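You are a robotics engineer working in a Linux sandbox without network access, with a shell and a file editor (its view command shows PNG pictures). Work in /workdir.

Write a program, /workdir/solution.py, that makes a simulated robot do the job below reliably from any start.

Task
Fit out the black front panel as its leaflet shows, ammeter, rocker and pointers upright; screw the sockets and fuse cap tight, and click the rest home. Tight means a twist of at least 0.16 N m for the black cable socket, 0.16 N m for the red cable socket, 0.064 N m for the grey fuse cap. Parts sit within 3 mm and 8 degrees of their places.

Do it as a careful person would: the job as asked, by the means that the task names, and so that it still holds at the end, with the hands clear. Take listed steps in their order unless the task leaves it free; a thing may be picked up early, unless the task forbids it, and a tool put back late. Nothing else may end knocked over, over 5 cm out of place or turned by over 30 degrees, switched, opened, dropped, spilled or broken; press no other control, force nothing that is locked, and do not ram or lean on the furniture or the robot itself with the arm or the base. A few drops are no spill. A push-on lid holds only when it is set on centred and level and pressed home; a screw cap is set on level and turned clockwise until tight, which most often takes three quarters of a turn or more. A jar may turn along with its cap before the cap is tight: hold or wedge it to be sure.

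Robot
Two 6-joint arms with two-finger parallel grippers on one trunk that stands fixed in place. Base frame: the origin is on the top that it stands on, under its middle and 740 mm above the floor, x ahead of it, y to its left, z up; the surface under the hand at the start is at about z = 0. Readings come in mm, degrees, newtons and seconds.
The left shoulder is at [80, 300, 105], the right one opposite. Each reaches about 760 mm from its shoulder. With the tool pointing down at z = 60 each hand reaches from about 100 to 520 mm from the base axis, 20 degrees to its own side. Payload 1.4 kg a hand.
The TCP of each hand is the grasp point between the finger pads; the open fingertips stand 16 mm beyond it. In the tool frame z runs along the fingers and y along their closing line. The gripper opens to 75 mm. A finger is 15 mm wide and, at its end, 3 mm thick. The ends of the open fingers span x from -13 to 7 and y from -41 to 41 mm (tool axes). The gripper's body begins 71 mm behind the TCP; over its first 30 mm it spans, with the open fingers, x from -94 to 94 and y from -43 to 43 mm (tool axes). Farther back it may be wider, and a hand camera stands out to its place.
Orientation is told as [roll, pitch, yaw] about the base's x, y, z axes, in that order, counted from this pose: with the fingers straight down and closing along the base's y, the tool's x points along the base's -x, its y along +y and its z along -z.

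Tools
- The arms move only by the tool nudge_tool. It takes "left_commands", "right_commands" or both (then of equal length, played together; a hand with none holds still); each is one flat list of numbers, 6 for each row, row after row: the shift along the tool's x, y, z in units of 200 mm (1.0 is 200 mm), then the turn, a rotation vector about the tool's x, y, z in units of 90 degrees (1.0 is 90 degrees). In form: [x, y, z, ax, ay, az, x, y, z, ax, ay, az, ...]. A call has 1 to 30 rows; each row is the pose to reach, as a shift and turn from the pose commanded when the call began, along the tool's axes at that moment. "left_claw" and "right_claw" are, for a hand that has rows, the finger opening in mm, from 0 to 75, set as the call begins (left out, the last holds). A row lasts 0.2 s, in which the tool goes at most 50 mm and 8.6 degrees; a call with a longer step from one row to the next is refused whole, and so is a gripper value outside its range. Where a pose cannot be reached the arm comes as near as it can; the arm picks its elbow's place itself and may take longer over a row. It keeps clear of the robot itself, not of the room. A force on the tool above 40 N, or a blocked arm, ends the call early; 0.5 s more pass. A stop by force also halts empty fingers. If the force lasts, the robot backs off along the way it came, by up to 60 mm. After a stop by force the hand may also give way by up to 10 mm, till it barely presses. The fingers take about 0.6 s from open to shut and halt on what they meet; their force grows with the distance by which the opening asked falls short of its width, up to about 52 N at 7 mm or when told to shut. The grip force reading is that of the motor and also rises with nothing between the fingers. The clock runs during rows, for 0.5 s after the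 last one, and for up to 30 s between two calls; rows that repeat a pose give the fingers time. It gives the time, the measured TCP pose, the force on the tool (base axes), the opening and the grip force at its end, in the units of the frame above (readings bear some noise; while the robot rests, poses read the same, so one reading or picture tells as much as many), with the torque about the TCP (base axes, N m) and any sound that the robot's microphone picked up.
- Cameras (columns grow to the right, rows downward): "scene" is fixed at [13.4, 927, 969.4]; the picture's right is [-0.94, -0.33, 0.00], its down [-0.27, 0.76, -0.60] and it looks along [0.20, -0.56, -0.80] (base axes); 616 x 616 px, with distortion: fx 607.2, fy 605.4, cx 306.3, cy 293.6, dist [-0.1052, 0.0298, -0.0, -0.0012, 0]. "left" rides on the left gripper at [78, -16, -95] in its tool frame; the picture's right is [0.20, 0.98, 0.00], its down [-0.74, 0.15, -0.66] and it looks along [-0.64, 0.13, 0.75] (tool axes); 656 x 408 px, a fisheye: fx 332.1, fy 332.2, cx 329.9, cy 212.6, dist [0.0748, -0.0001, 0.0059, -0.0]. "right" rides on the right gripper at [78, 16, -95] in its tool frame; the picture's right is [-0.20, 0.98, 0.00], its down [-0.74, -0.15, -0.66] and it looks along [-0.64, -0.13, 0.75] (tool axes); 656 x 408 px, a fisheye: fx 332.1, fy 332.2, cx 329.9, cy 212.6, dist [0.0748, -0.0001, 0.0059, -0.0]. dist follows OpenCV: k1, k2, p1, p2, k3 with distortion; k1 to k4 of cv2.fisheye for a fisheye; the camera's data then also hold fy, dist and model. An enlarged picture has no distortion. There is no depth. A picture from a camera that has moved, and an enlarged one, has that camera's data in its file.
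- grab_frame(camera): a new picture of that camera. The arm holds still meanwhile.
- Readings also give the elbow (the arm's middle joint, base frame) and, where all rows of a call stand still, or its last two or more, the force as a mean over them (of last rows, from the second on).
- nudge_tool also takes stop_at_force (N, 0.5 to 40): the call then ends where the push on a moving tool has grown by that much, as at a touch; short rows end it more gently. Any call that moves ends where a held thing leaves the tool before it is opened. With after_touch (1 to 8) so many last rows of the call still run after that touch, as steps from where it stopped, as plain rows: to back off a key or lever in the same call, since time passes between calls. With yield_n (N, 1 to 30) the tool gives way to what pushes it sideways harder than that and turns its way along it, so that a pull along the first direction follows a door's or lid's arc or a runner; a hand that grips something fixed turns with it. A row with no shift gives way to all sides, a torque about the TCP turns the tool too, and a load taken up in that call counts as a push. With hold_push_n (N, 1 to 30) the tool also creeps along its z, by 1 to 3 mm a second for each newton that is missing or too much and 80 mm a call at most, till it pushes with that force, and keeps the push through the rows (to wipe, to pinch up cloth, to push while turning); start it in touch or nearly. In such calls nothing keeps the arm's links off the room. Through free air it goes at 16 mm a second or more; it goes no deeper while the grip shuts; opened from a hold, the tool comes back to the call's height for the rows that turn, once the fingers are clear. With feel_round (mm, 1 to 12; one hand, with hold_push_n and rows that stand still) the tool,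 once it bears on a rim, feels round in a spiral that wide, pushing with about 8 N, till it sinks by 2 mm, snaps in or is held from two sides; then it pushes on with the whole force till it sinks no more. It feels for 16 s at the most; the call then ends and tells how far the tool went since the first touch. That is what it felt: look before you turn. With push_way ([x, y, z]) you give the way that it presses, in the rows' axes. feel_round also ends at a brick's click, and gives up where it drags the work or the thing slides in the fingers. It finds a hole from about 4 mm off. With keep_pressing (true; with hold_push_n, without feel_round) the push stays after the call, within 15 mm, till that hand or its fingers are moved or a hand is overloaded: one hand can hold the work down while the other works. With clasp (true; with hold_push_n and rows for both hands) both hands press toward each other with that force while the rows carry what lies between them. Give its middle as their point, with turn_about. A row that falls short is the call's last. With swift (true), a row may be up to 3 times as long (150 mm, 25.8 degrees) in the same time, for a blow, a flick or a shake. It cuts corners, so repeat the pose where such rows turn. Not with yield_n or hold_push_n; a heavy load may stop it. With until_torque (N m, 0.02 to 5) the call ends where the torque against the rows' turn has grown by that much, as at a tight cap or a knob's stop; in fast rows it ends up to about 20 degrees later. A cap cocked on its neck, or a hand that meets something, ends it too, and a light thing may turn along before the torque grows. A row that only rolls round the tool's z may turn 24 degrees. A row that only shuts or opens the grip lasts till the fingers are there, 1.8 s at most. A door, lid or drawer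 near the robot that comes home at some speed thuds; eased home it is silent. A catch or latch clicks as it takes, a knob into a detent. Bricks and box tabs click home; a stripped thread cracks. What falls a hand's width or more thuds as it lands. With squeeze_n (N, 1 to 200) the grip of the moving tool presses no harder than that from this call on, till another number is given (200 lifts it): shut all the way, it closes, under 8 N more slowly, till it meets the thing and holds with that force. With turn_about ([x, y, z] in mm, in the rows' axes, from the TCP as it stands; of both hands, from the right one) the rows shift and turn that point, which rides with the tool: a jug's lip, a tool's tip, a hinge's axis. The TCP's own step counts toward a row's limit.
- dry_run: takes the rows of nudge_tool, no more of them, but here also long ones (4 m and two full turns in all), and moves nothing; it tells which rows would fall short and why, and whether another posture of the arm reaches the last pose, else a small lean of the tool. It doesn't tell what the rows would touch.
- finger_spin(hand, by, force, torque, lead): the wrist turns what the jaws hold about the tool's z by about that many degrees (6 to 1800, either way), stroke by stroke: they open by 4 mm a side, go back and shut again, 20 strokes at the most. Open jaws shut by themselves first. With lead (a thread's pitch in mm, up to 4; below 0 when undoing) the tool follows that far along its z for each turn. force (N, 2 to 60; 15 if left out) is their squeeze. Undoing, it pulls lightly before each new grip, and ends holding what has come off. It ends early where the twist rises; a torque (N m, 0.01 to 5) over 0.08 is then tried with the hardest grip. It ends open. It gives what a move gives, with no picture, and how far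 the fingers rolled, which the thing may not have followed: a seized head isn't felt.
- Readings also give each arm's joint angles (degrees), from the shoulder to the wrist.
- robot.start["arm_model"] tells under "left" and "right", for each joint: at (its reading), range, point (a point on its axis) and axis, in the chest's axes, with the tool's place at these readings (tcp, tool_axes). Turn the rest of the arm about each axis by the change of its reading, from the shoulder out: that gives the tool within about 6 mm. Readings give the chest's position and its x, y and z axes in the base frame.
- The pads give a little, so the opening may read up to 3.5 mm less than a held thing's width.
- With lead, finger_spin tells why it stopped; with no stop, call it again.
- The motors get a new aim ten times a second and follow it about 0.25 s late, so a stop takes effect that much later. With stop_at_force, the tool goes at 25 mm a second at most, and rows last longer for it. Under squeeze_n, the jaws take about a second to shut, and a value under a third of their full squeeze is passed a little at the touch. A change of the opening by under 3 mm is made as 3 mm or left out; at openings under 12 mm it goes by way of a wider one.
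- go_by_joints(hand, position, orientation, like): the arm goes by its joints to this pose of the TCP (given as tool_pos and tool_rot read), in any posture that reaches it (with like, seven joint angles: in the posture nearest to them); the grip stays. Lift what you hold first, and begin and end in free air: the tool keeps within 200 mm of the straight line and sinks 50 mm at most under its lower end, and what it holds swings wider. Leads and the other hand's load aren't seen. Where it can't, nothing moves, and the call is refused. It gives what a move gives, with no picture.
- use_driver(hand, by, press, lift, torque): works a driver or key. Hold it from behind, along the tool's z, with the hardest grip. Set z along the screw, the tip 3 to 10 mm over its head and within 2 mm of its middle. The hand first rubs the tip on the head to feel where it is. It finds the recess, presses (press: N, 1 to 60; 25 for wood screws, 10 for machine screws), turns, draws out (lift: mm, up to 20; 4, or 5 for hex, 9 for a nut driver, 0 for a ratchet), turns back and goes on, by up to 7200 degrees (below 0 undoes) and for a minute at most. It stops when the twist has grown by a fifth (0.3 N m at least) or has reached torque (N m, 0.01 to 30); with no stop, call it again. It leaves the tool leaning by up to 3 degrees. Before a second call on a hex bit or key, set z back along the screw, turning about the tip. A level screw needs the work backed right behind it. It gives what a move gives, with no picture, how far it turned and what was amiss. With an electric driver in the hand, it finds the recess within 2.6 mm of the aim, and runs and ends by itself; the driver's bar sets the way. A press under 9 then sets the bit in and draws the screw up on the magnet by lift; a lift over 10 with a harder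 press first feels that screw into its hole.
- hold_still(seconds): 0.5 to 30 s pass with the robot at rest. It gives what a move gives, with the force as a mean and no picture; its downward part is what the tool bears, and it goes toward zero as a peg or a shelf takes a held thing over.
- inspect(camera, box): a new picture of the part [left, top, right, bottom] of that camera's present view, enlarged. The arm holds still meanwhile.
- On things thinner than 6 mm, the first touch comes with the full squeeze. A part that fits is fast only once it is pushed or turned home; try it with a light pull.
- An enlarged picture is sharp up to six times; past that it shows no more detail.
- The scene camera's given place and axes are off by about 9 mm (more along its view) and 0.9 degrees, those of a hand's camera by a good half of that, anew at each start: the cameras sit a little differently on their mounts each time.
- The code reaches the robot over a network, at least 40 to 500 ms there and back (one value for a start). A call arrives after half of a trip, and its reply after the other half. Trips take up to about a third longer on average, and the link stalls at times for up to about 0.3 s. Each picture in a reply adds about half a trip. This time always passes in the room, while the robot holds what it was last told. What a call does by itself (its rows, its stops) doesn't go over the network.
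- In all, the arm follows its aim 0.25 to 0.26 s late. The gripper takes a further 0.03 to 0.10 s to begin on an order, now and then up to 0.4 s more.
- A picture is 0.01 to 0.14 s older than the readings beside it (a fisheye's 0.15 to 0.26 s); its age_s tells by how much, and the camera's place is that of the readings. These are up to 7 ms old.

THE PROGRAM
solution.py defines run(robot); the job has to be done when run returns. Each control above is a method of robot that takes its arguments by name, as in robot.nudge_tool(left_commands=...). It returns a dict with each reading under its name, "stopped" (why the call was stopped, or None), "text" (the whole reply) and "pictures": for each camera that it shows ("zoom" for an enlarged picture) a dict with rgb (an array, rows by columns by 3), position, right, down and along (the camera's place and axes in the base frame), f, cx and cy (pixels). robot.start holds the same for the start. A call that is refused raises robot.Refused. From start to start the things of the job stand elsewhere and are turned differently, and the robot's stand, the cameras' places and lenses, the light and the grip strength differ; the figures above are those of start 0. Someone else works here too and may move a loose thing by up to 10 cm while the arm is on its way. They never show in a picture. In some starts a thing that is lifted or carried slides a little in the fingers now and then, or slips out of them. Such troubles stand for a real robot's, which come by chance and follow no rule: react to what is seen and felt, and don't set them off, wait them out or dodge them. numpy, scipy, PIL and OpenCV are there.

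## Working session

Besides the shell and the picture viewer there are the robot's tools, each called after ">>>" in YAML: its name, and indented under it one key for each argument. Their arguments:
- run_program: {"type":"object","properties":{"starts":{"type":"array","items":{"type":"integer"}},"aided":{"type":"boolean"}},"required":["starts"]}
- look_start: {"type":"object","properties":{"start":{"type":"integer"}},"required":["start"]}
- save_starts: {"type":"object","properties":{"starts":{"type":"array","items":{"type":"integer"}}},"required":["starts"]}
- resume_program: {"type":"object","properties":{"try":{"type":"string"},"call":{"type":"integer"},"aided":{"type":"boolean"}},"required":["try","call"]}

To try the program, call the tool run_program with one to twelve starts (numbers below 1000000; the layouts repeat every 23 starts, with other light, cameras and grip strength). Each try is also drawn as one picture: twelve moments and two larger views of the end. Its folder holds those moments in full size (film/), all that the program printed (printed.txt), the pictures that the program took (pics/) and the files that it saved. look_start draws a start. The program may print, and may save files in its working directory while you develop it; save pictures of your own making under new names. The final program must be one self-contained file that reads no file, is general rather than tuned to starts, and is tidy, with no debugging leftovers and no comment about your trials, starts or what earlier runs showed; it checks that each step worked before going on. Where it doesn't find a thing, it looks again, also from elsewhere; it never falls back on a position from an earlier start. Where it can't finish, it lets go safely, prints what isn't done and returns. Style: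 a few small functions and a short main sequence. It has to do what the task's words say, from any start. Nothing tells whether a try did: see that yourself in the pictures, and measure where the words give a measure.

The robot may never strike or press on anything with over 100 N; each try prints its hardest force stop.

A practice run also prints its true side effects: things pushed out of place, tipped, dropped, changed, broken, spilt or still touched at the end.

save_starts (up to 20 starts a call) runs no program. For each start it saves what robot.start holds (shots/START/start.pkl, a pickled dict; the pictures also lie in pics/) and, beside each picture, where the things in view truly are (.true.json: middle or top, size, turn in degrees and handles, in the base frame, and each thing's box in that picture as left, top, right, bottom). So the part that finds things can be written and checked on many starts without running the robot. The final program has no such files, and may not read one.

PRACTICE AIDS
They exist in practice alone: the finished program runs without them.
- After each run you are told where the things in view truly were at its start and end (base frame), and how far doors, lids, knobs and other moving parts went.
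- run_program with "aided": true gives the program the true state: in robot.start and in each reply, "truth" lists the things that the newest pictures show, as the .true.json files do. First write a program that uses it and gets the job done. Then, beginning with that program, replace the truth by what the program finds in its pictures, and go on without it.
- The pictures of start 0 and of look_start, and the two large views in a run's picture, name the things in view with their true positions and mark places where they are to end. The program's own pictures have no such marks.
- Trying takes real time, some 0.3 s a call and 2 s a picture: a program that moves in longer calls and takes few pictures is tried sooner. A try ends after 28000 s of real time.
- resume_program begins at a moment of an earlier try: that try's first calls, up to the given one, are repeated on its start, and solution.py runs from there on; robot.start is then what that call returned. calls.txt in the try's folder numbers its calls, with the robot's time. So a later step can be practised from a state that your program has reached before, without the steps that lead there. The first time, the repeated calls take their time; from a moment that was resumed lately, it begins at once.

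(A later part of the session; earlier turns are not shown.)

>>> run_program:
  starts: [10,11,13,20,4,9,12,14,16,17]
  aided: true

```text
start 10: the program crashed; ended at 78 s after 36 calls; force stops 0; side effects: none; picture: runs/022_start10/film.png
truly, at the start (base frame, mm): panel fuse middle [235.0, 288.0, 19.0], turned 71.0 degrees; ammeter middle [437.0, 456.0, 18.0], turned 142.0 degrees; mains rocker middle [465.0, 89.0, 12.0], turned 31.0 degrees; green lamp lens middle [588.0, 80.0, 8.0], turned -167.0 degrees; yellow lamp lens middle [373.0, 173.0, 8.0], turned -27.0 degrees; black cable socket middle [357.0, 490.0, 17.0], turned -139.0 degrees; red cable socket middle [91.0, 86.0, 17.0], turned -171.0 degrees; grey fuse cap middle [146.0, 440.0, 10.0], turned 58.0 degrees; red pointer knob middle [159.0, 510.0, 11.0], turned 25.0 degrees; blue pointer knob middle [214.0, 173.0, 11.0], turned 96.0 degrees; clear roller guard middle [265.0, -265.0, 6.0], turned -90.0 degrees; red guard knob middle [270.0, -385.0, 9.0], turned 180.0 degrees; panel leaflet middle [619.0, 348.0, 133.0], turned -89.0 degrees; yellow roller knob middle [390.0, -105.0, 9.0], turned 180.0 degrees; drive leaflet middle [629.0, -275.0, 133.0], turned -90.0 degrees; red scrap tray middle [350.0, -490.0, 15.0], turned -90.0 degrees
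truly, at the end (base frame, mm): panel fuse middle [235.0, 288.0, 19.0], turned 71.0 degrees; ammeter middle [437.0, 456.0, 18.0], turned 142.0 degrees; mains rocker middle [465.0, 89.0, 12.0], turned 31.0 degrees; green lamp lens middle [588.0, 80.0, 8.0], turned -167.0 degrees; yellow lamp lens middle [373.0, 173.0, 8.0], turned -27.0 degrees; black cable socket middle [357.0, 490.0, 17.0], turned -139.0 degrees; red cable socket middle [91.0, 86.0, 17.0], turned -171.0 degrees; grey fuse cap middle [146.0, 440.0, 10.0], turned 58.0 degrees; red pointer knob middle [159.0, 510.0, 11.0], turned 25.0 degrees; blue pointer knob middle [214.0, 173.0, 11.0], turned 96.0 degrees; clear roller guard middle [265.0, -265.0, 6.0], turned -90.0 degrees; red guard knob middle [270.0, -385.0, 9.0], turned 180.0 degrees; yellow roller knob middle [390.0, -105.0, 9.0], turned 180.0 degrees; drive leaflet middle [629.0, -275.0, 133.0], turned -90.0 degrees; red scrap tray middle [350.0, -490.0, 15.0], turned -90.0 degrees; worn drive roller middle [460.0, -105.0, 6.0], turned -90.0 degrees
Traceback (most recent call last):
  File "solution.py", line 1479, in job
    if w.advance(): break
       ~~~~~~~~~^^
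  File "solution.py", line 1336, in advance
    self.take()
    ~~~~~~~~~^^
  File "solution.py", line 1225, in take
    grasp = Plan(bench, part).choose(seen, self.misses)
  File "solution.py", line 1179, in choose
    raise Mishap(f"there is no room to take the {part.name}")
<run_path>.Mishap: there is no room to take the green lens

During handling of the above exception, another exception occurred:

Traceback (most recent call last):
  File "solution.py", line 1496, in run
    job(bench, [PARTS[2], PARTS[4], PARTS[6], PARTS[7]])
    ~~~^^^^^^^^^^^^^^^^^^^^^^^^^^^^^^^^^^^^^^^^^^^^^^^^^
  File "solution.py", line 1481, in job
    note('MISHAP', e); w.recover()
                       ~~~~~~~~~^^
  File "solution.py", line 1353, in recover
    arm.follow([shift(z=up) @ arm.pose for up in (10, 25, 25, 25)])
    ~~~~~~~~~~^^^^^^^^^^^^^^^^^^^^^^^^^^^^^^^^^^^^^^^^^^^^^^^^^^^^^
  File "solution.py", line 1468, in follow
    try: _follow(self, *a, **k)
         ~~~~~~~^^^^^^^^^^^^^^^
  File "solution.py", line 673, in follow
    rows, before = self.rows(poses[k:k + 30]), self.sent
                   ~~~~~~~~~^^^^^^^^^^^^^^^^^
  File "solution.py", line 668, in rows
    return np.ravel(np.array(moves) / (200, 200, 200, 90, 90, 90)).tolist()
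                    ~~~~~~~~~~~~~~~~^~~~~~~~~~~~~~~~~~~~~~~~~~~~~
ValueError: operands could not be broadcast together with shapes (0,) (6,)

start 11: the program crashed; ended at 408 s after 195 calls; force stops 0; side effects: none; picture: runs/022_start11/film.png
truly, at the start (base frame, mm): panel fuse middle [460.0, 171.0, 19.0], turned -82.0 degrees; ammeter middle [406.0, 647.0, 18.0], turned -41.0 degrees; mains rocker middle [521.0, 185.0, 17.0], turned -88.0 degrees; green lamp lens middle [336.0, 251.0, 8.0], turned 156.0 degrees; yellow lamp lens middle [385.0, 322.0, 8.0], turned -18.0 degrees; black cable socket middle [147.0, 468.0, 17.0], turned -29.0 degrees; red cable socket middle [256.0, 271.0, 17.0], turned 0.0 degrees; grey fuse cap middle [498.0, 662.0, 10.0], turned -161.0 degrees; red pointer knob middle [225.0, 361.0, 11.0], turned 110.0 degrees; blue pointer knob middle [486.0, 229.0, 11.0], turned -79.0 degrees; red scrap tray middle [350.0, -340.0, 15.0], turned -90.0 degrees; red guard knob middle [270.0, -235.0, 9.0], turned 180.0 degrees; clear roller guard middle [265.0, -115.0, 6.0], turned -90.0 degrees; yellow roller knob middle [390.0, 45.0, 9.0], turned 180.0 degrees; panel leaflet middle [629.0, 465.0, 133.0], turned -90.0 degrees; worn drive roller middle [460.0, 45.0, 6.0], turned -90.0 degrees
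truly, at the end (base frame, mm): panel fuse middle [301.0, 450.0, 53.0], turned -31.0 degrees; ammeter middle [406.0, 647.0, 18.0], turned -41.0 degrees; mains rocker middle [521.0, 185.0, 17.0], turned -88.0 degrees; green lamp lens middle [336.0, 251.0, 8.0], turned 156.0 degrees; yellow lamp lens middle [385.0, 322.0, 8.0], turned -18.0 degrees; black cable socket middle [300.0, 510.0, 51.0], turned -117.0 degrees; red cable socket middle [256.0, 271.0, 17.0], turned 0.0 degrees; grey fuse cap middle [300.0, 450.0, 70.0], turned -106.0 degrees; red pointer knob middle [225.0, 361.0, 11.0], turned 110.0 degrees; red scrap tray middle [350.0, -340.0, 15.0], turned -90.0 degrees; red guard knob middle [270.0, -235.0, 9.0], turned 180.0 degrees; clear roller guard middle [265.0, -115.0, 6.0], turned -90.0 degrees; drive leaflet middle [629.0, -125.0, 133.0], turned -90.0 degrees; panel leaflet middle [629.0, 465.0, 133.0], turned -90.0 degrees; worn drive roller middle [460.0, 45.0, 6.0], turned -90.0 degrees; new drive roller middle [300.0, 45.0, 6.0], turned -65.0 degrees
Traceback (most recent call last):
  File "solution.py", line 1496, in run
    job(bench, [PARTS[2], PARTS[4], PARTS[6], PARTS[7]])
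    ~~~^^^^^^^^^^^^^^^^^^^^^^^^^^^^^^^^^^^^^^^^^^^^^^^^^
  File "solution.py", line 1486, in job
    if part.twist: screw_test(w)
                   ~~~~~~~~~~^^^
  File "solution.py", line 1449, in screw_test
    arm.follow([at(a) for a in np.linspace(angle(), lo, int(abs(angle() - lo) / 20) + 2)[1:]] + [at(lo)], swift=True)
    ~~~~~~~~~~^^^^^^^^^^^^^^^^^^^^^^^^^^^^^^^^^^^^^^^^^^^^^^^^^^^^^^^^^^^^^^^^^^^^^^^^^^^^^^^^^^^^^^^^^^^^^^^^^^^^^^^
  File "solution.py", line 1468, in follow
    try: _follow(self, *a, **k)
         ~~~~~~~^^^^^^^^^^^^^^^
  File "solution.py", line 674, in follow
    stop = self.heed(self.robot.nudge_tool(left_commands=rows, **options))["stopped"]
                     ~~~~~~~~~~~~~~~~~~~~~^^^^^^^^^^^^^^^^^^^^^^^^^^^^^^^
  File "solution.py", line 1388, in f
    r = getattr(s.robot, name)(**k); s.n += 1
Refused: row 3 steps farther than a row can; nothing moved

start 13: the program ran to its end; ended at 662 s after 362 calls; force stops 0; side effects: none; picture: runs/022_start13/film.png
truly, at the start (base frame, mm): panel fuse middle [398.0, 124.0, 19.0], turned -167.0 degrees; ammeter middle [356.0, 640.0, 18.0], turned 57.0 degrees; mains rocker middle [454.0, 259.0, 12.0], turned 143.0 degrees; green lamp lens middle [205.0, 334.0, 8.0], turned 94.0 degrees; yellow lamp lens middle [220.0, 466.0, 8.0], turned 55.0 degrees; black cable socket middle [259.0, 580.0, 17.0], turned -178.0 degrees; red cable socket middle [168.0, 222.0, 17.0], turned 102.0 degrees; grey fuse cap middle [387.0, 551.0, 10.0], turned -118.0 degrees; red pointer knob middle [332.0, 534.0, 11.0], turned 75.0 degrees; blue pointer knob middle [262.0, 193.0, 11.0], turned -135.0 degrees; red scrap tray middle [350.0, -390.0, 15.0], turned -90.0 degrees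; red guard knob middle [270.0, -285.0, 9.0], turned 180.0 degrees; clear roller guard middle [265.0, -165.0, 6.0], turned -90.0 degrees; drive leaflet middle [629.0, -175.0, 133.0], turned -90.0 degrees; yellow roller knob middle [390.0, -5.0, 9.0], turned 180.0 degrees; worn drive roller middle [460.0, -5.0, 6.0], turned -90.0 degrees
truly, at the end (base frame, mm): panel fuse middle [300.0, 401.0, 53.0], turned 136.0 degrees; ammeter middle [356.0, 640.0, 18.0], turned 57.0 degrees; mains rocker middle [454.0, 259.0, 12.0], turned 143.0 degrees; green lamp lens middle [377.0, 259.0, 12.0], turned -114.0 degrees; yellow lamp lens middle [220.0, 466.0, 8.0], turned 55.0 degrees; black cable socket middle [300.0, 460.0, 51.0], turned -8.0 degrees; red cable socket middle [168.0, 222.0, 17.0], turned 102.0 degrees; grey fuse cap middle [300.0, 400.0, 68.0], turned 52.0 degrees; red pointer knob middle [332.0, 534.0, 11.0], turned 75.0 degrees; blue pointer knob middle [262.0, 193.0, 11.0], turned -135.0 degrees; red scrap tray middle [350.0, -390.0, 15.0], turned -90.0 degrees; red guard knob middle [270.0, -285.0, 9.0], turned 180.0 degrees; clear roller guard middle [265.0, -165.0, 6.0], turned -90.0 degrees; drive leaflet middle [629.0, -175.0, 133.0], turned -90.0 degrees; panel leaflet middle [606.0, 420.0, 133.0], turned -88.0 degrees; yellow roller knob middle [390.0, -5.0, 9.0], turned 180.0 degrees

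start 20: the program crashed; ended at 452 s after 225 calls; force stops 0; side effects: none; picture: runs/022_start20/film.png
truly, at the start (base frame, mm): panel fuse middle [233.0, 577.0, 19.0], turned 125.0 degrees; ammeter middle [449.0, 603.0, 18.0], turned -72.0 degrees; mains rocker middle [523.0, 108.0, 12.0], turned -154.0 degrees; green lamp lens middle [322.0, 126.0, 8.0], turned 134.0 degrees; yellow lamp lens middle [348.0, 266.0, 8.0], turned 23.0 degrees; black cable socket middle [262.0, 220.0, 17.0], turned 168.0 degrees; red cable socket middle [144.0, 179.0, 17.0], turned -169.0 degrees; grey fuse cap middle [325.0, 658.0, 10.0], turned -174.0 degrees; red pointer knob middle [295.0, 607.0, 11.0], turned 171.0 degrees; blue pointer knob middle [172.0, 433.0, 11.0], turned -173.0 degrees; red scrap tray middle [350.0, -390.0, 15.0], turned -90.0 degrees; red guard knob middle [270.0, -285.0, 9.0], turned 180.0 degrees; clear roller guard middle [265.0, -165.0, 6.0], turned -90.0 degrees; panel leaflet middle [609.0, 374.0, 133.0], turned -91.0 degrees; drive leaflet middle [629.0, -175.0, 133.0], turned -90.0 degrees; yellow roller knob middle [390.0, -5.0, 9.0], turned 180.0 degrees
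truly, at the end (base frame, mm): panel fuse middle [300.0, 399.0, 53.0], turned -79.0 degrees; ammeter middle [449.0, 603.0, 18.0], turned -72.0 degrees; mains rocker middle [523.0, 108.0, 12.0], turned -154.0 degrees; green lamp lens middle [447.0, 378.0, 53.0], turned -120.0 degrees; yellow lamp lens middle [348.0, 266.0, 8.0], turned 23.0 degrees; black cable socket middle [300.0, 460.0, 51.0], turned -144.0 degrees; grey fuse cap middle [300.0, 400.0, 70.0], turned 152.0 degrees; red pointer knob middle [295.0, 607.0, 11.0], turned 171.0 degrees; blue pointer knob middle [172.0, 433.0, 11.0], turned -173.0 degrees; red scrap tray middle [350.0, -390.0, 15.0], turned -90.0 degrees; red guard knob middle [270.0, -285.0, 9.0], turned 180.0 degrees; clear roller guard middle [265.0, -165.0, 6.0], turned -90.0 degrees; drive leaflet middle [629.0, -175.0, 133.0], turned -90.0 degrees; panel leaflet middle [609.0, 374.0, 133.0], turned -91.0 degrees; yellow roller knob middle [390.0, -5.0, 9.0], turned 180.0 degrees; worn drive roller middle [460.0, -5.0, 6.0], turned -90.0 degrees
Traceback (most recent call last):
  File "solution.py", line 1496, in run
    job(bench, [PARTS[2], PARTS[4], PARTS[6], PARTS[7]])
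    ~~~^^^^^^^^^^^^^^^^^^^^^^^^^^^^^^^^^^^^^^^^^^^^^^^^^
  File "solution.py", line 1486, in job
    if part.twist: screw_test(w)
                   ~~~~~~~~~~^^^
  File "solution.py", line 1449, in screw_test
    arm.follow([at(a) for a in np.linspace(angle(), lo, int(abs(angle() - lo) / 20) + 2)[1:]] + [at(lo)], swift=True)
    ~~~~~~~~~~^^^^^^^^^^^^^^^^^^^^^^^^^^^^^^^^^^^^^^^^^^^^^^^^^^^^^^^^^^^^^^^^^^^^^^^^^^^^^^^^^^^^^^^^^^^^^^^^^^^^^^^
  File "solution.py", line 1468, in follow
    try: _follow(self, *a, **k)
         ~~~~~~~^^^^^^^^^^^^^^^
  File "solution.py", line 674, in follow
    stop = self.heed(self.robot.nudge_tool(left_commands=rows, **options))["stopped"]
                     ~~~~~~~~~~~~~~~~~~~~~^^^^^^^^^^^^^^^^^^^^^^^^^^^^^^^
  File "solution.py", line 1388, in f
    r = getattr(s.robot, name)(**k); s.n += 1
Refused: row 4 steps farther than a row can; nothing moved

start 4: the program crashed; ended at 79 s after 36 calls; force stops 0; side effects: none; picture: runs/022_start4/film.png
truly, at the start (base frame, mm): panel fuse middle [508.0, 76.0, 19.0], turned 142.0 degrees; ammeter middle [391.0, 502.0, 18.0], turned -99.0 degrees; mains rocker middle [425.0, 218.0, 17.0], turned 105.0 degrees; green lamp lens middle [572.0, 80.0, 8.0], turned 132.0 degrees; yellow lamp lens middle [425.0, 81.0, 8.0], turned 38.0 degrees; black cable socket middle [445.0, 615.0, 17.0], turned 146.0 degrees; red cable socket middle [252.0, 122.0, 17.0], turned 89.0 degrees; grey fuse cap middle [198.0, 365.0, 10.0], turned -109.0 degrees; red pointer knob middle [231.0, 499.0, 11.0], turned -20.0 degrees; blue pointer knob middle [237.0, 200.0, 11.0], turned 25.0 degrees; red guard knob middle [270.0, -335.0, 9.0], turned 180.0 degrees; red scrap tray middle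 [350.0, -440.0, 15.0], turned -90.0 degrees; clear roller guard middle [265.0, -215.0, 6.0], turned -90.0 degrees; drive leaflet middle [629.0, -225.0, 133.0], turned -90.0 degrees; yellow roller knob middle [390.0, -55.0, 9.0], turned 180.0 degrees; worn drive roller middle [460.0, -55.0, 6.0], turned -90.0 degrees
truly, at the end (base frame, mm): panel fuse middle [508.0, 76.0, 19.0], turned 142.0 degrees; ammeter middle [391.0, 502.0, 18.0], turned -99.0 degrees; mains rocker middle [425.0, 218.0, 17.0], turned 105.0 degrees; green lamp lens middle [572.0, 80.0, 8.0], turned 132.0 degrees; yellow lamp lens middle [425.0, 81.0, 8.0], turned 38.0 degrees; black cable socket middle [445.0, 615.0, 17.0], turned 146.0 degrees; red cable socket middle [252.0, 122.0, 17.0], turned 89.0 degrees; grey fuse cap middle [198.0, 365.0, 10.0], turned -109.0 degrees; red pointer knob middle [231.0, 499.0, 11.0], turned -20.0 degrees; blue pointer knob middle [237.0, 200.0, 11.0], turned 25.0 degrees; red guard knob middle [270.0, -335.0, 9.0], turned 180.0 degrees; red scrap tray middle [350.0, -440.0, 15.0], turned -90.0 degrees; clear roller guard middle [265.0, -215.0, 6.0], turned -90.0 degrees; worn drive roller middle [460.0, -55.0, 6.0], turned -90.0 degrees; yellow roller knob middle [390.0, -55.0, 9.0], turned 180.0 degrees; drive leaflet middle [629.0, -225.0, 133.0], turned -90.0 degrees
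Traceback (most recent call last):
  File "solution.py", line 1479, in job
    if w.advance(): break
       ~~~~~~~~~^^
  File "solution.py", line 1336, in advance
    self.take()
    ~~~~~~~~~^^
  File "solution.py", line 1225, in take
    grasp = Plan(bench, part).choose(seen, self.misses)
  File "solution.py", line 1179, in choose
    raise Mishap(f"there is no room to take the {part.name}")
<run_path>.Mishap: there is no room to take the green lens

During handling of the above exception, another exception occurred:

Traceback (most recent call last):
  File "solution.py", line 1496, in run
    job(bench, [PARTS[2], PARTS[4], PARTS[6], PARTS[7]])
    ~~~^^^^^^^^^^^^^^^^^^^^^^^^^^^^^^^^^^^^^^^^^^^^^^^^^
  File "solution.py", line 1481, in job
    note('MISHAP', e); w.recover()
                       ~~~~~~~~~^^
  File "solution.py", line 1353, in recover
    arm.follow([shift(z=up) @ arm.pose for up in (10, 25, 25, 25)])
    ~~~~~~~~~~^^^^^^^^^^^^^^^^^^^^^^^^^^^^^^^^^^^^^^^^^^^^^^^^^^^^^
  File "solution.py", line 1468, in follow
    try: _follow(self, *a, **k)
         ~~~~~~~^^^^^^^^^^^^^^^
  File "solution.py", line 673, in follow
    rows, before = self.rows(poses[k:k + 30]), self.sent
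                   ~~~~~~~~~^^^^^^^^^^^^^^^^^
  File "solution.py", line 668, in rows
    return np.ravel(np.array(moves) / (200, 200, 200, 90, 90, 90)).tolist()
                    ~~~~~~~~~~~~~~~~^~~~~~~~~~~~~~~~~~~~~~~~~~~~~
ValueError: operands could not be broadcast together with shapes (0,) (6,)

start 9: the program crashed; ended at 423 s after 209 calls; force stops 0; side effects: none; picture: runs/022_start9/film.png
truly, at the start (base frame, mm): panel fuse middle [256.0, 136.0, 19.0], turned -143.0 degrees; ammeter middle [375.0, 604.0, 18.0], turned 145.0 degrees; mains rocker middle [489.0, 187.0, 12.0], turned 78.0 degrees; green lamp lens middle [378.0, 154.0, 8.0], turned 94.0 degrees; yellow lamp lens middle [330.0, 174.0, 8.0], turned 59.0 degrees; black cable socket middle [229.0, 659.0, 17.0], turned -80.0 degrees; red cable socket middle [418.0, 232.0, 17.0], turned -118.0 degrees; grey fuse cap middle [110.0, 664.0, 10.0], turned 85.0 degrees; red pointer knob middle [120.0, 447.0, 11.0], turned -129.0 degrees; blue pointer knob middle [327.0, 319.0, 11.0], turned 88.0 degrees; red scrap tray middle [300.0, -340.0, 15.0], turned -90.0 degrees; red guard knob middle [220.0, -235.0, 9.0], turned 180.0 degrees; panel leaflet middle [579.0, 465.0, 133.0], turned -90.0 degrees; drive leaflet middle [579.0, -125.0, 133.0], turned -90.0 degrees; worn drive roller middle [410.0, 45.0, 6.0], turned -90.0 degrees; yellow roller knob middle [340.0, 45.0, 9.0], turned 180.0 degrees
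truly, at the end (base frame, mm): panel fuse middle [250.0, 450.0, 53.0], turned -71.0 degrees; ammeter middle [375.0, 604.0, 18.0], turned 145.0 degrees; mains rocker middle [489.0, 187.0, 12.0], turned 78.0 degrees; green lamp lens middle [397.0, 428.0, 53.0], turned -135.0 degrees; black cable socket middle [250.0, 510.0, 51.0], turned 66.0 degrees; red cable socket middle [418.0, 232.0, 17.0], turned -118.0 degrees; grey fuse cap middle [250.0, 450.0, 70.0], turned -163.0 degrees; red pointer knob middle [120.0, 447.0, 11.0], turned -129.0 degrees; blue pointer knob middle [327.0, 319.0, 11.0], turned 88.0 degrees; red scrap tray middle [300.0, -340.0, 15.0], turned -90.0 degrees; drive leaflet middle [579.0, -125.0, 133.0], turned -90.0 degrees; clear roller guard middle [215.0, -115.0, 6.0], turned -90.0 degrees; panel leaflet middle [579.0, 465.0, 133.0], turned -90.0 degrees; worn drive roller middle [410.0, 45.0, 6.0], turned -90.0 degrees; yellow roller knob middle [340.0, 45.0, 9.0], turned 180.0 degrees; new drive roller middle [250.0, 45.0, 6.0], turned -65.0 degrees
Traceback (most recent call last):
  File "solution.py", line 1496, in run
    job(bench, [PARTS[2], PARTS[4], PARTS[6], PARTS[7]])
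    ~~~^^^^^^^^^^^^^^^^^^^^^^^^^^^^^^^^^^^^^^^^^^^^^^^^^
  File "solution.py", line 1486, in job
    if part.twist: screw_test(w)
                   ~~~~~~~~~~^^^
  File "solution.py", line 1449, in screw_test
    arm.follow([at(a) for a in np.linspace(angle(), lo, int(abs(angle() - lo) / 20) + 2)[1:]] + [at(lo)], swift=True)
    ~~~~~~~~~~^^^^^^^^^^^^^^^^^^^^^^^^^^^^^^^^^^^^^^^^^^^^^^^^^^^^^^^^^^^^^^^^^^^^^^^^^^^^^^^^^^^^^^^^^^^^^^^^^^^^^^^
  File "solution.py", line 1468, in follow
    try: _follow(self, *a, **k)
         ~~~~~~~^^^^^^^^^^^^^^^
  File "solution.py", line 674, in follow
    stop = self.heed(self.robot.nudge_tool(left_commands=rows, **options))["stopped"]
                     ~~~~~~~~~~~~~~~~~~~~~^^^^^^^^^^^^^^^^^^^^^^^^^^^^^^^
  File "solution.py", line 1388, in f
    r = getattr(s.robot, name)(**k); s.n += 1
Refused: row 4 steps farther than a row can; nothing moved

start 12: the program ran to its end; ended at 1011 s after 478 calls; force stops 0; side effects: none; picture: runs/022_start12/film.png
truly, at the start (base frame, mm): panel fuse middle [487.0, 524.0, 19.0], turned 47.0 degrees; ammeter middle [455.0, 608.0, 18.0], turned -50.0 degrees; mains rocker middle [508.0, 102.0, 12.0], turned -163.0 degrees; green lamp lens middle [226.0, 260.0, 8.0], turned 166.0 degrees; yellow lamp lens middle [290.0, 119.0, 8.0], turned -161.0 degrees; black cable socket middle [194.0, 343.0, 17.0], turned -135.0 degrees; red cable socket middle [491.0, 166.0, 17.0], turned 121.0 degrees; grey fuse cap middle [249.0, 660.0, 10.0], turned -123.0 degrees; red pointer knob middle [372.0, 611.0, 11.0], turned 29.0 degrees; blue pointer knob middle [132.0, 184.0, 11.0], turned -106.0 degrees; red scrap tray middle [350.0, -390.0, 15.0], turned -90.0 degrees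; red guard knob middle [270.0, -285.0, 9.0], turned 180.0 degrees; clear roller guard middle [265.0, -165.0, 6.0], turned -90.0 degrees; drive leaflet middle [629.0, -175.0, 133.0], turned -90.0 degrees; yellow roller knob middle [390.0, -5.0, 9.0], turned 180.0 degrees; worn drive roller middle [460.0, -5.0, 6.0], turned -90.0 degrees
truly, at the end (base frame, mm): ammeter middle [455.0, 608.0, 18.0], turned -50.0 degrees; mains rocker middle [508.0, 102.0, 12.0], turned -163.0 degrees; green lamp lens middle [316.0, 276.0, 12.0], turned -114.0 degrees; yellow lamp lens middle [290.0, 119.0, 8.0], turned -161.0 degrees; black cable socket middle [300.0, 460.0, 51.0], turned 135.0 degrees; red cable socket middle [491.0, 166.0, 17.0], turned 121.0 degrees; grey fuse cap middle [300.0, 400.0, 68.0], turned 101.0 degrees; red pointer knob middle [372.0, 611.0, 11.0], turned 29.0 degrees; blue pointer knob middle [132.0, 184.0, 11.0], turned -106.0 degrees; red scrap tray middle [350.0, -390.0, 15.0], turned -90.0 degrees; red guard knob middle [270.0, -285.0, 9.0], turned 180.0 degrees; clear roller guard middle [265.0, -165.0, 6.0], turned -90.0 degrees; drive leaflet middle [629.0, -175.0, 133.0], turned -90.0 degrees; yellow roller knob middle [390.0, -5.0, 9.0], turned 180.0 degrees; panel leaflet middle [617.0, 425.0, 133.0], turned -88.0 degrees; worn drive roller middle [460.0, -5.0, 6.0], turned -90.0 degrees

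start 14: the program crashed; ended at 306 s after 161 calls; force stops 0; side effects: none; picture: runs/022_start14/film.png
truly, at the start (base frame, mm): panel fuse middle [500.0, 111.0, 19.0], turned -81.0 degrees; ammeter middle [391.0, 567.0, 18.0], turned -123.0 degrees; mains rocker middle [423.0, 145.0, 12.0], turned 165.0 degrees; green lamp lens middle [252.0, 268.0, 8.0], turned 20.0 degrees; yellow lamp lens middle [472.0, 531.0, 8.0], turned -43.0 degrees; black cable socket middle [466.0, 671.0, 17.0], turned -76.0 degrees; red cable socket middle [217.0, 122.0, 17.0], turned -160.0 degrees; grey fuse cap middle [199.0, 428.0, 10.0], turned -160.0 degrees; red pointer knob middle [196.0, 487.0, 11.0], turned -41.0 degrees; blue pointer knob middle [324.0, 127.0, 11.0], turned -27.0 degrees; red scrap tray middle [350.0, -390.0, 15.0], turned -90.0 degrees; red guard knob middle [270.0, -285.0, 9.0], turned 180.0 degrees; clear roller guard middle [265.0, -165.0, 6.0], turned -90.0 degrees; drive leaflet middle [629.0, -175.0, 133.0], turned -90.0 degrees; yellow roller knob middle [390.0, -5.0, 9.0], turned 180.0 degrees; worn drive roller middle [460.0, -5.0, 6.0], turned -90.0 degrees
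truly, at the end (base frame, mm): panel fuse middle [500.0, 111.0, 19.0], turned -81.0 degrees; ammeter middle [391.0, 567.0, 18.0], turned -123.0 degrees; mains rocker middle [423.0, 145.0, 12.0], turned 165.0 degrees; green lamp lens middle [447.0, 378.0, 53.0], turned -120.0 degrees; yellow lamp lens middle [472.0, 531.0, 8.0], turned -43.0 degrees; black cable socket middle [300.0, 460.0, 53.0], turned -4.0 degrees; red cable socket middle [217.0, 122.0, 17.0], turned -160.0 degrees; grey fuse cap middle [199.0, 428.0, 10.0], turned -160.0 degrees; red pointer knob middle [196.0, 487.0, 11.0], turned -41.0 degrees; blue pointer knob middle [324.0, 127.0, 11.0], turned -27.0 degrees; red scrap tray middle [350.0, -390.0, 15.0], turned -90.0 degrees; red guard knob middle [270.0, -285.0, 9.0], turned 180.0 degrees; clear roller guard middle [265.0, -165.0, 6.0], turned -90.0 degrees; drive leaflet middle [629.0, -175.0, 133.0], turned -90.0 degrees; yellow roller knob middle [390.0, -5.0, 9.0], turned 180.0 degrees; panel leaflet middle [623.0, 464.0, 133.0], turned -90.0 degrees
Traceback (most recent call last):
  File "solution.py", line 1496, in run
    job(bench, [PARTS[2], PARTS[4], PARTS[6], PARTS[7]])
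    ~~~^^^^^^^^^^^^^^^^^^^^^^^^^^^^^^^^^^^^^^^^^^^^^^^^^
  File "solution.py", line 1486, in job
    if part.twist: screw_test(w)
                   ~~~~~~~~~~^^^
  File "solution.py", line 1449, in screw_test
    arm.follow([at(a) for a in np.linspace(angle(), lo, int(abs(angle() - lo) / 20) + 2)[1:]] + [at(lo)], swift=True)
    ~~~~~~~~~~^^^^^^^^^^^^^^^^^^^^^^^^^^^^^^^^^^^^^^^^^^^^^^^^^^^^^^^^^^^^^^^^^^^^^^^^^^^^^^^^^^^^^^^^^^^^^^^^^^^^^^^
  File "solution.py", line 1468, in follow
    try: _follow(self, *a, **k)
         ~~~~~~~^^^^^^^^^^^^^^^
  File "solution.py", line 674, in follow
    stop = self.heed(self.robot.nudge_tool(left_commands=rows, **options))["stopped"]
                     ~~~~~~~~~~~~~~~~~~~~~^^^^^^^^^^^^^^^^^^^^^^^^^^^^^^^
  File "solution.py", line 1388, in f
    r = getattr(s.robot, name)(**k); s.n += 1
Refused: row 4 steps farther than a row can; nothing moved

start 16: the program ran to its end; ended at 743 s after 402 calls; force stops 0; side effects: none; picture: runs/022_start16/film.png
truly, at the start (base frame, mm): panel fuse middle [279.0, 148.0, 19.0], turned -39.0 degrees; ammeter middle [361.0, 625.0, 18.0], turned -19.0 degrees; mains rocker middle [368.0, 228.0, 17.0], turned -139.0 degrees; green lamp lens middle [173.0, 227.0, 8.0], turned 108.0 degrees; yellow lamp lens middle [159.0, 412.0, 8.0], turned 29.0 degrees; black cable socket middle [377.0, 707.0, 17.0], turned 147.0 degrees; red cable socket middle [429.0, 262.0, 17.0], turned 164.0 degrees; grey fuse cap middle [433.0, 590.0, 10.0], turned -149.0 degrees; red pointer knob middle [139.0, 620.0, 11.0], turned 153.0 degrees; blue pointer knob middle [202.0, 281.0, 11.0], turned 158.0 degrees; red scrap tray middle [300.0, -340.0, 15.0], turned -90.0 degrees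; red guard knob middle [220.0, -235.0, 9.0], turned 180.0 degrees; drive leaflet middle [579.0, -125.0, 133.0], turned -90.0 degrees; clear roller guard middle [215.0, -115.0, 6.0], turned -90.0 degrees; worn drive roller middle [410.0, 45.0, 6.0], turned -90.0 degrees; yellow roller knob middle [340.0, 45.0, 9.0], turned 180.0 degrees
truly, at the end (base frame, mm): panel fuse middle [250.0, 450.0, 53.0], turned 34.0 degrees; ammeter middle [429.0, 646.0, 18.0], turned -15.0 degrees; mains rocker middle [368.0, 228.0, 17.0], turned -139.0 degrees; green lamp lens middle [346.0, 319.0, 8.0], turned -112.0 degrees; yellow lamp lens middle [159.0, 412.0, 8.0], turned 29.0 degrees; black cable socket middle [250.0, 510.0, 51.0], turned -147.0 degrees; red cable socket middle [429.0, 262.0, 17.0], turned 164.0 degrees; grey fuse cap middle [433.0, 590.0, 10.0], turned -149.0 degrees; red pointer knob middle [139.0, 620.0, 11.0], turned 153.0 degrees; blue pointer knob middle [202.0, 281.0, 11.0], turned 158.0 degrees; red scrap tray middle [300.0, -340.0, 15.0], turned -90.0 degrees; panel leaflet middle [579.0, 465.0, 133.0], turned -90.0 degrees; red guard knob middle [220.0, -235.0, 9.0], turned 180.0 degrees; drive leaflet middle [579.0, -125.0, 133.0], turned -90.0 degrees; clear roller guard middle [215.0, -115.0, 6.0], turned -90.0 degrees; worn drive roller middle [410.0, 45.0, 6.0], turned -90.0 degrees

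start 17: the program crashed; ended at 377 s after 177 calls; force stops 0; side effects: none; picture: runs/022_start17/film.png
truly, at the start (base frame, mm): panel fuse middle [209.0, 167.0, 19.0], turned -109.0 degrees; ammeter middle [462.0, 567.0, 18.0], turned 151.0 degrees; mains rocker middle [444.0, 270.0, 17.0], turned -91.0 degrees; green lamp lens middle [522.0, 114.0, 8.0], turned -80.0 degrees; yellow lamp lens middle [345.0, 123.0, 8.0], turned 175.0 degrees; black cable socket middle [209.0, 527.0, 17.0], turned 141.0 degrees; red cable socket middle [215.0, 418.0, 17.0], turned 10.0 degrees; grey fuse cap middle [329.0, 544.0, 10.0], turned -43.0 degrees; red pointer knob middle [367.0, 672.0, 11.0], turned 98.0 degrees; blue pointer knob middle [128.0, 380.0, 11.0], turned -142.0 degrees; red scrap tray middle [350.0, -390.0, 15.0], turned -90.0 degrees; red guard knob middle [270.0, -285.0, 9.0], turned 180.0 degrees; clear roller guard middle [265.0, -165.0, 6.0], turned -90.0 degrees; drive leaflet middle [629.0, -175.0, 133.0], turned -90.0 degrees; yellow roller knob middle [390.0, -5.0, 9.0], turned 180.0 degrees; worn drive roller middle [460.0, -5.0, 6.0], turned -90.0 degrees
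truly, at the end (base frame, mm): panel fuse middle [209.0, 167.0, 19.0], turned -109.0 degrees; ammeter middle [462.0, 567.0, 18.0], turned 151.0 degrees; mains rocker middle [444.0, 270.0, 17.0], turned -91.0 degrees; green lamp lens middle [306.0, 547.0, 8.0], turned 42.0 degrees; yellow lamp lens middle [345.0, 123.0, 8.0], turned 175.0 degrees; black cable socket middle [300.0, 460.0, 53.0], turned 82.0 degrees; red cable socket middle [215.0, 418.0, 17.0], turned 10.0 degrees; grey fuse cap middle [330.0, 546.0, 10.0], turned -43.0 degrees; red pointer knob middle [367.0, 672.0, 11.0], turned 98.0 degrees; blue pointer knob middle [128.0, 380.0, 11.0], turned -142.0 degrees; red scrap tray middle [350.0, -390.0, 15.0], turned -90.0 degrees; red guard knob middle [270.0, -285.0, 9.0], turned 180.0 degrees; clear roller guard middle [265.0, -165.0, 6.0], turned -90.0 degrees; drive leaflet middle [629.0, -175.0, 133.0], turned -90.0 degrees; panel leaflet middle [620.0, 429.0, 133.0], turned -91.0 degrees; yellow roller knob middle [390.0, -5.0, 9.0], turned 180.0 degrees
Traceback (most recent call last):
  File "solution.py", line 1496, in run
    job(bench, [PARTS[2], PARTS[4], PARTS[6], PARTS[7]])
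    ~~~^^^^^^^^^^^^^^^^^^^^^^^^^^^^^^^^^^^^^^^^^^^^^^^^^
  File "solution.py", line 1486, in job
    if part.twist: screw_test(w)
                   ~~~~~~~~~~^^^
  File "solution.py", line 1449, in screw_test
    arm.follow([at(a) for a in np.linspace(angle(), lo, int(abs(angle() - lo) / 20) + 2)[1:]] + [at(lo)], swift=True)
    ~~~~~~~~~~^^^^^^^^^^^^^^^^^^^^^^^^^^^^^^^^^^^^^^^^^^^^^^^^^^^^^^^^^^^^^^^^^^^^^^^^^^^^^^^^^^^^^^^^^^^^^^^^^^^^^^^
  File "solution.py", line 1468, in follow
    try: _follow(self, *a, **k)
         ~~~~~~~^^^^^^^^^^^^^^^
  File "solution.py", line 674, in follow
    stop = self.heed(self.robot.nudge_tool(left_commands=rows, **options))["stopped"]
                     ~~~~~~~~~~~~~~~~~~~~~^^^^^^^^^^^^^^^^^^^^^^^^^^^^^^^
  File "solution.py", line 1388, in f
    r = getattr(s.robot, name)(**k); s.n += 1
Refused: row 4 steps farther than a row can; nothing moved
```

```bash
cd /workdir; ls; ls dev; wc -l dev/*.py; ls runs | tail -15; cat dev/build.sh; cat dev/lg.sh; cat dev/blob.sh
```

```text
dev
pics
runs
shots
solution.py
start0
tmp
arm.py
bench.py
blob.py
blob.sh
build.sh
e1.py
e10.py
e11.py
e2.py
e3.py
e4.py
e5.py
e6.py
e7.py
e8.py
e9.py
geo.py
ins.sh
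job.py
kin.py
kin0.py
lg.sh
lib0.py
ls.sh
match.py
models.py
mont.py
panel.py
parts.py
plan.py
t1.py
t2.py
t3.py
t4.py
t5.py
tail.py
u2.py
util.py
v1
vis.py
   162 dev/arm.py
   144 dev/bench.py
     1 dev/blob.py
    16 dev/e1.py
    71 dev/e10.py
    65 dev/e11.py
    19 dev/e2.py
     9 dev/e3.py
    29 dev/e4.py
    25 dev/e5.py
    12 dev/e6.py
    32 dev/e7.py
    13 dev/e8.py
    17 dev/e9.py
    52 dev/geo.py
   170 dev/job.py
    87 dev/kin.py
    19 dev/kin0.py
    73 dev/lib0.py
    91 dev/match.py
    30 dev/models.py
    12 dev/mont.py
    50 dev/panel.py
    92 dev/parts.py
   268 dev/plan.py
     5 dev/t1.py
    64 dev/t2.py
    18 dev/t3.py
    43 dev/t4.py
    17 dev/t5.py
    52 dev/tail.py
    80 dev/u2.py
    21 dev/util.py
   209 dev/vis.py
  2068 total
021_start2
021_start3
021_start4
021_start7
021_start8
022_start10
022_start11
022_start12
022_start13
022_start14
022_start16
022_start17
022_start20
022_start4
022_start9
#!/bin/bash
# build.sh parts... -> solution.py
cd /workdir/dev; for f in "$@"; do cat $f.py; echo; echo; done > ../solution.py
#!/bin/bash
# lg.sh run from-pattern [to-pattern]
sed -n "/$2/,${3:-\$}p" /workdir/runs/$1/log.txt | grep -v "grab_frame\|inspect" | sed -E "s/np.float64//g; s/(\.[0-9])[0-9]{5,}/\1/g; s/nudge_ //; s/'//g; s/left_//g; s/stops so far: [0-9]+, the hardest at [0-9]+ N//; s/, push_way: \[[^]]*\]//; s/ +/ /g; s/, / /g; s/^\[ *[0-9]+\] //" | cut -c1-${W:-250}
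#!/bin/bash
echo "BLOB = '$(base64 -w0 /workdir/runs/$1/state$2.pkl)'" > /workdir/dev/blob.py
```

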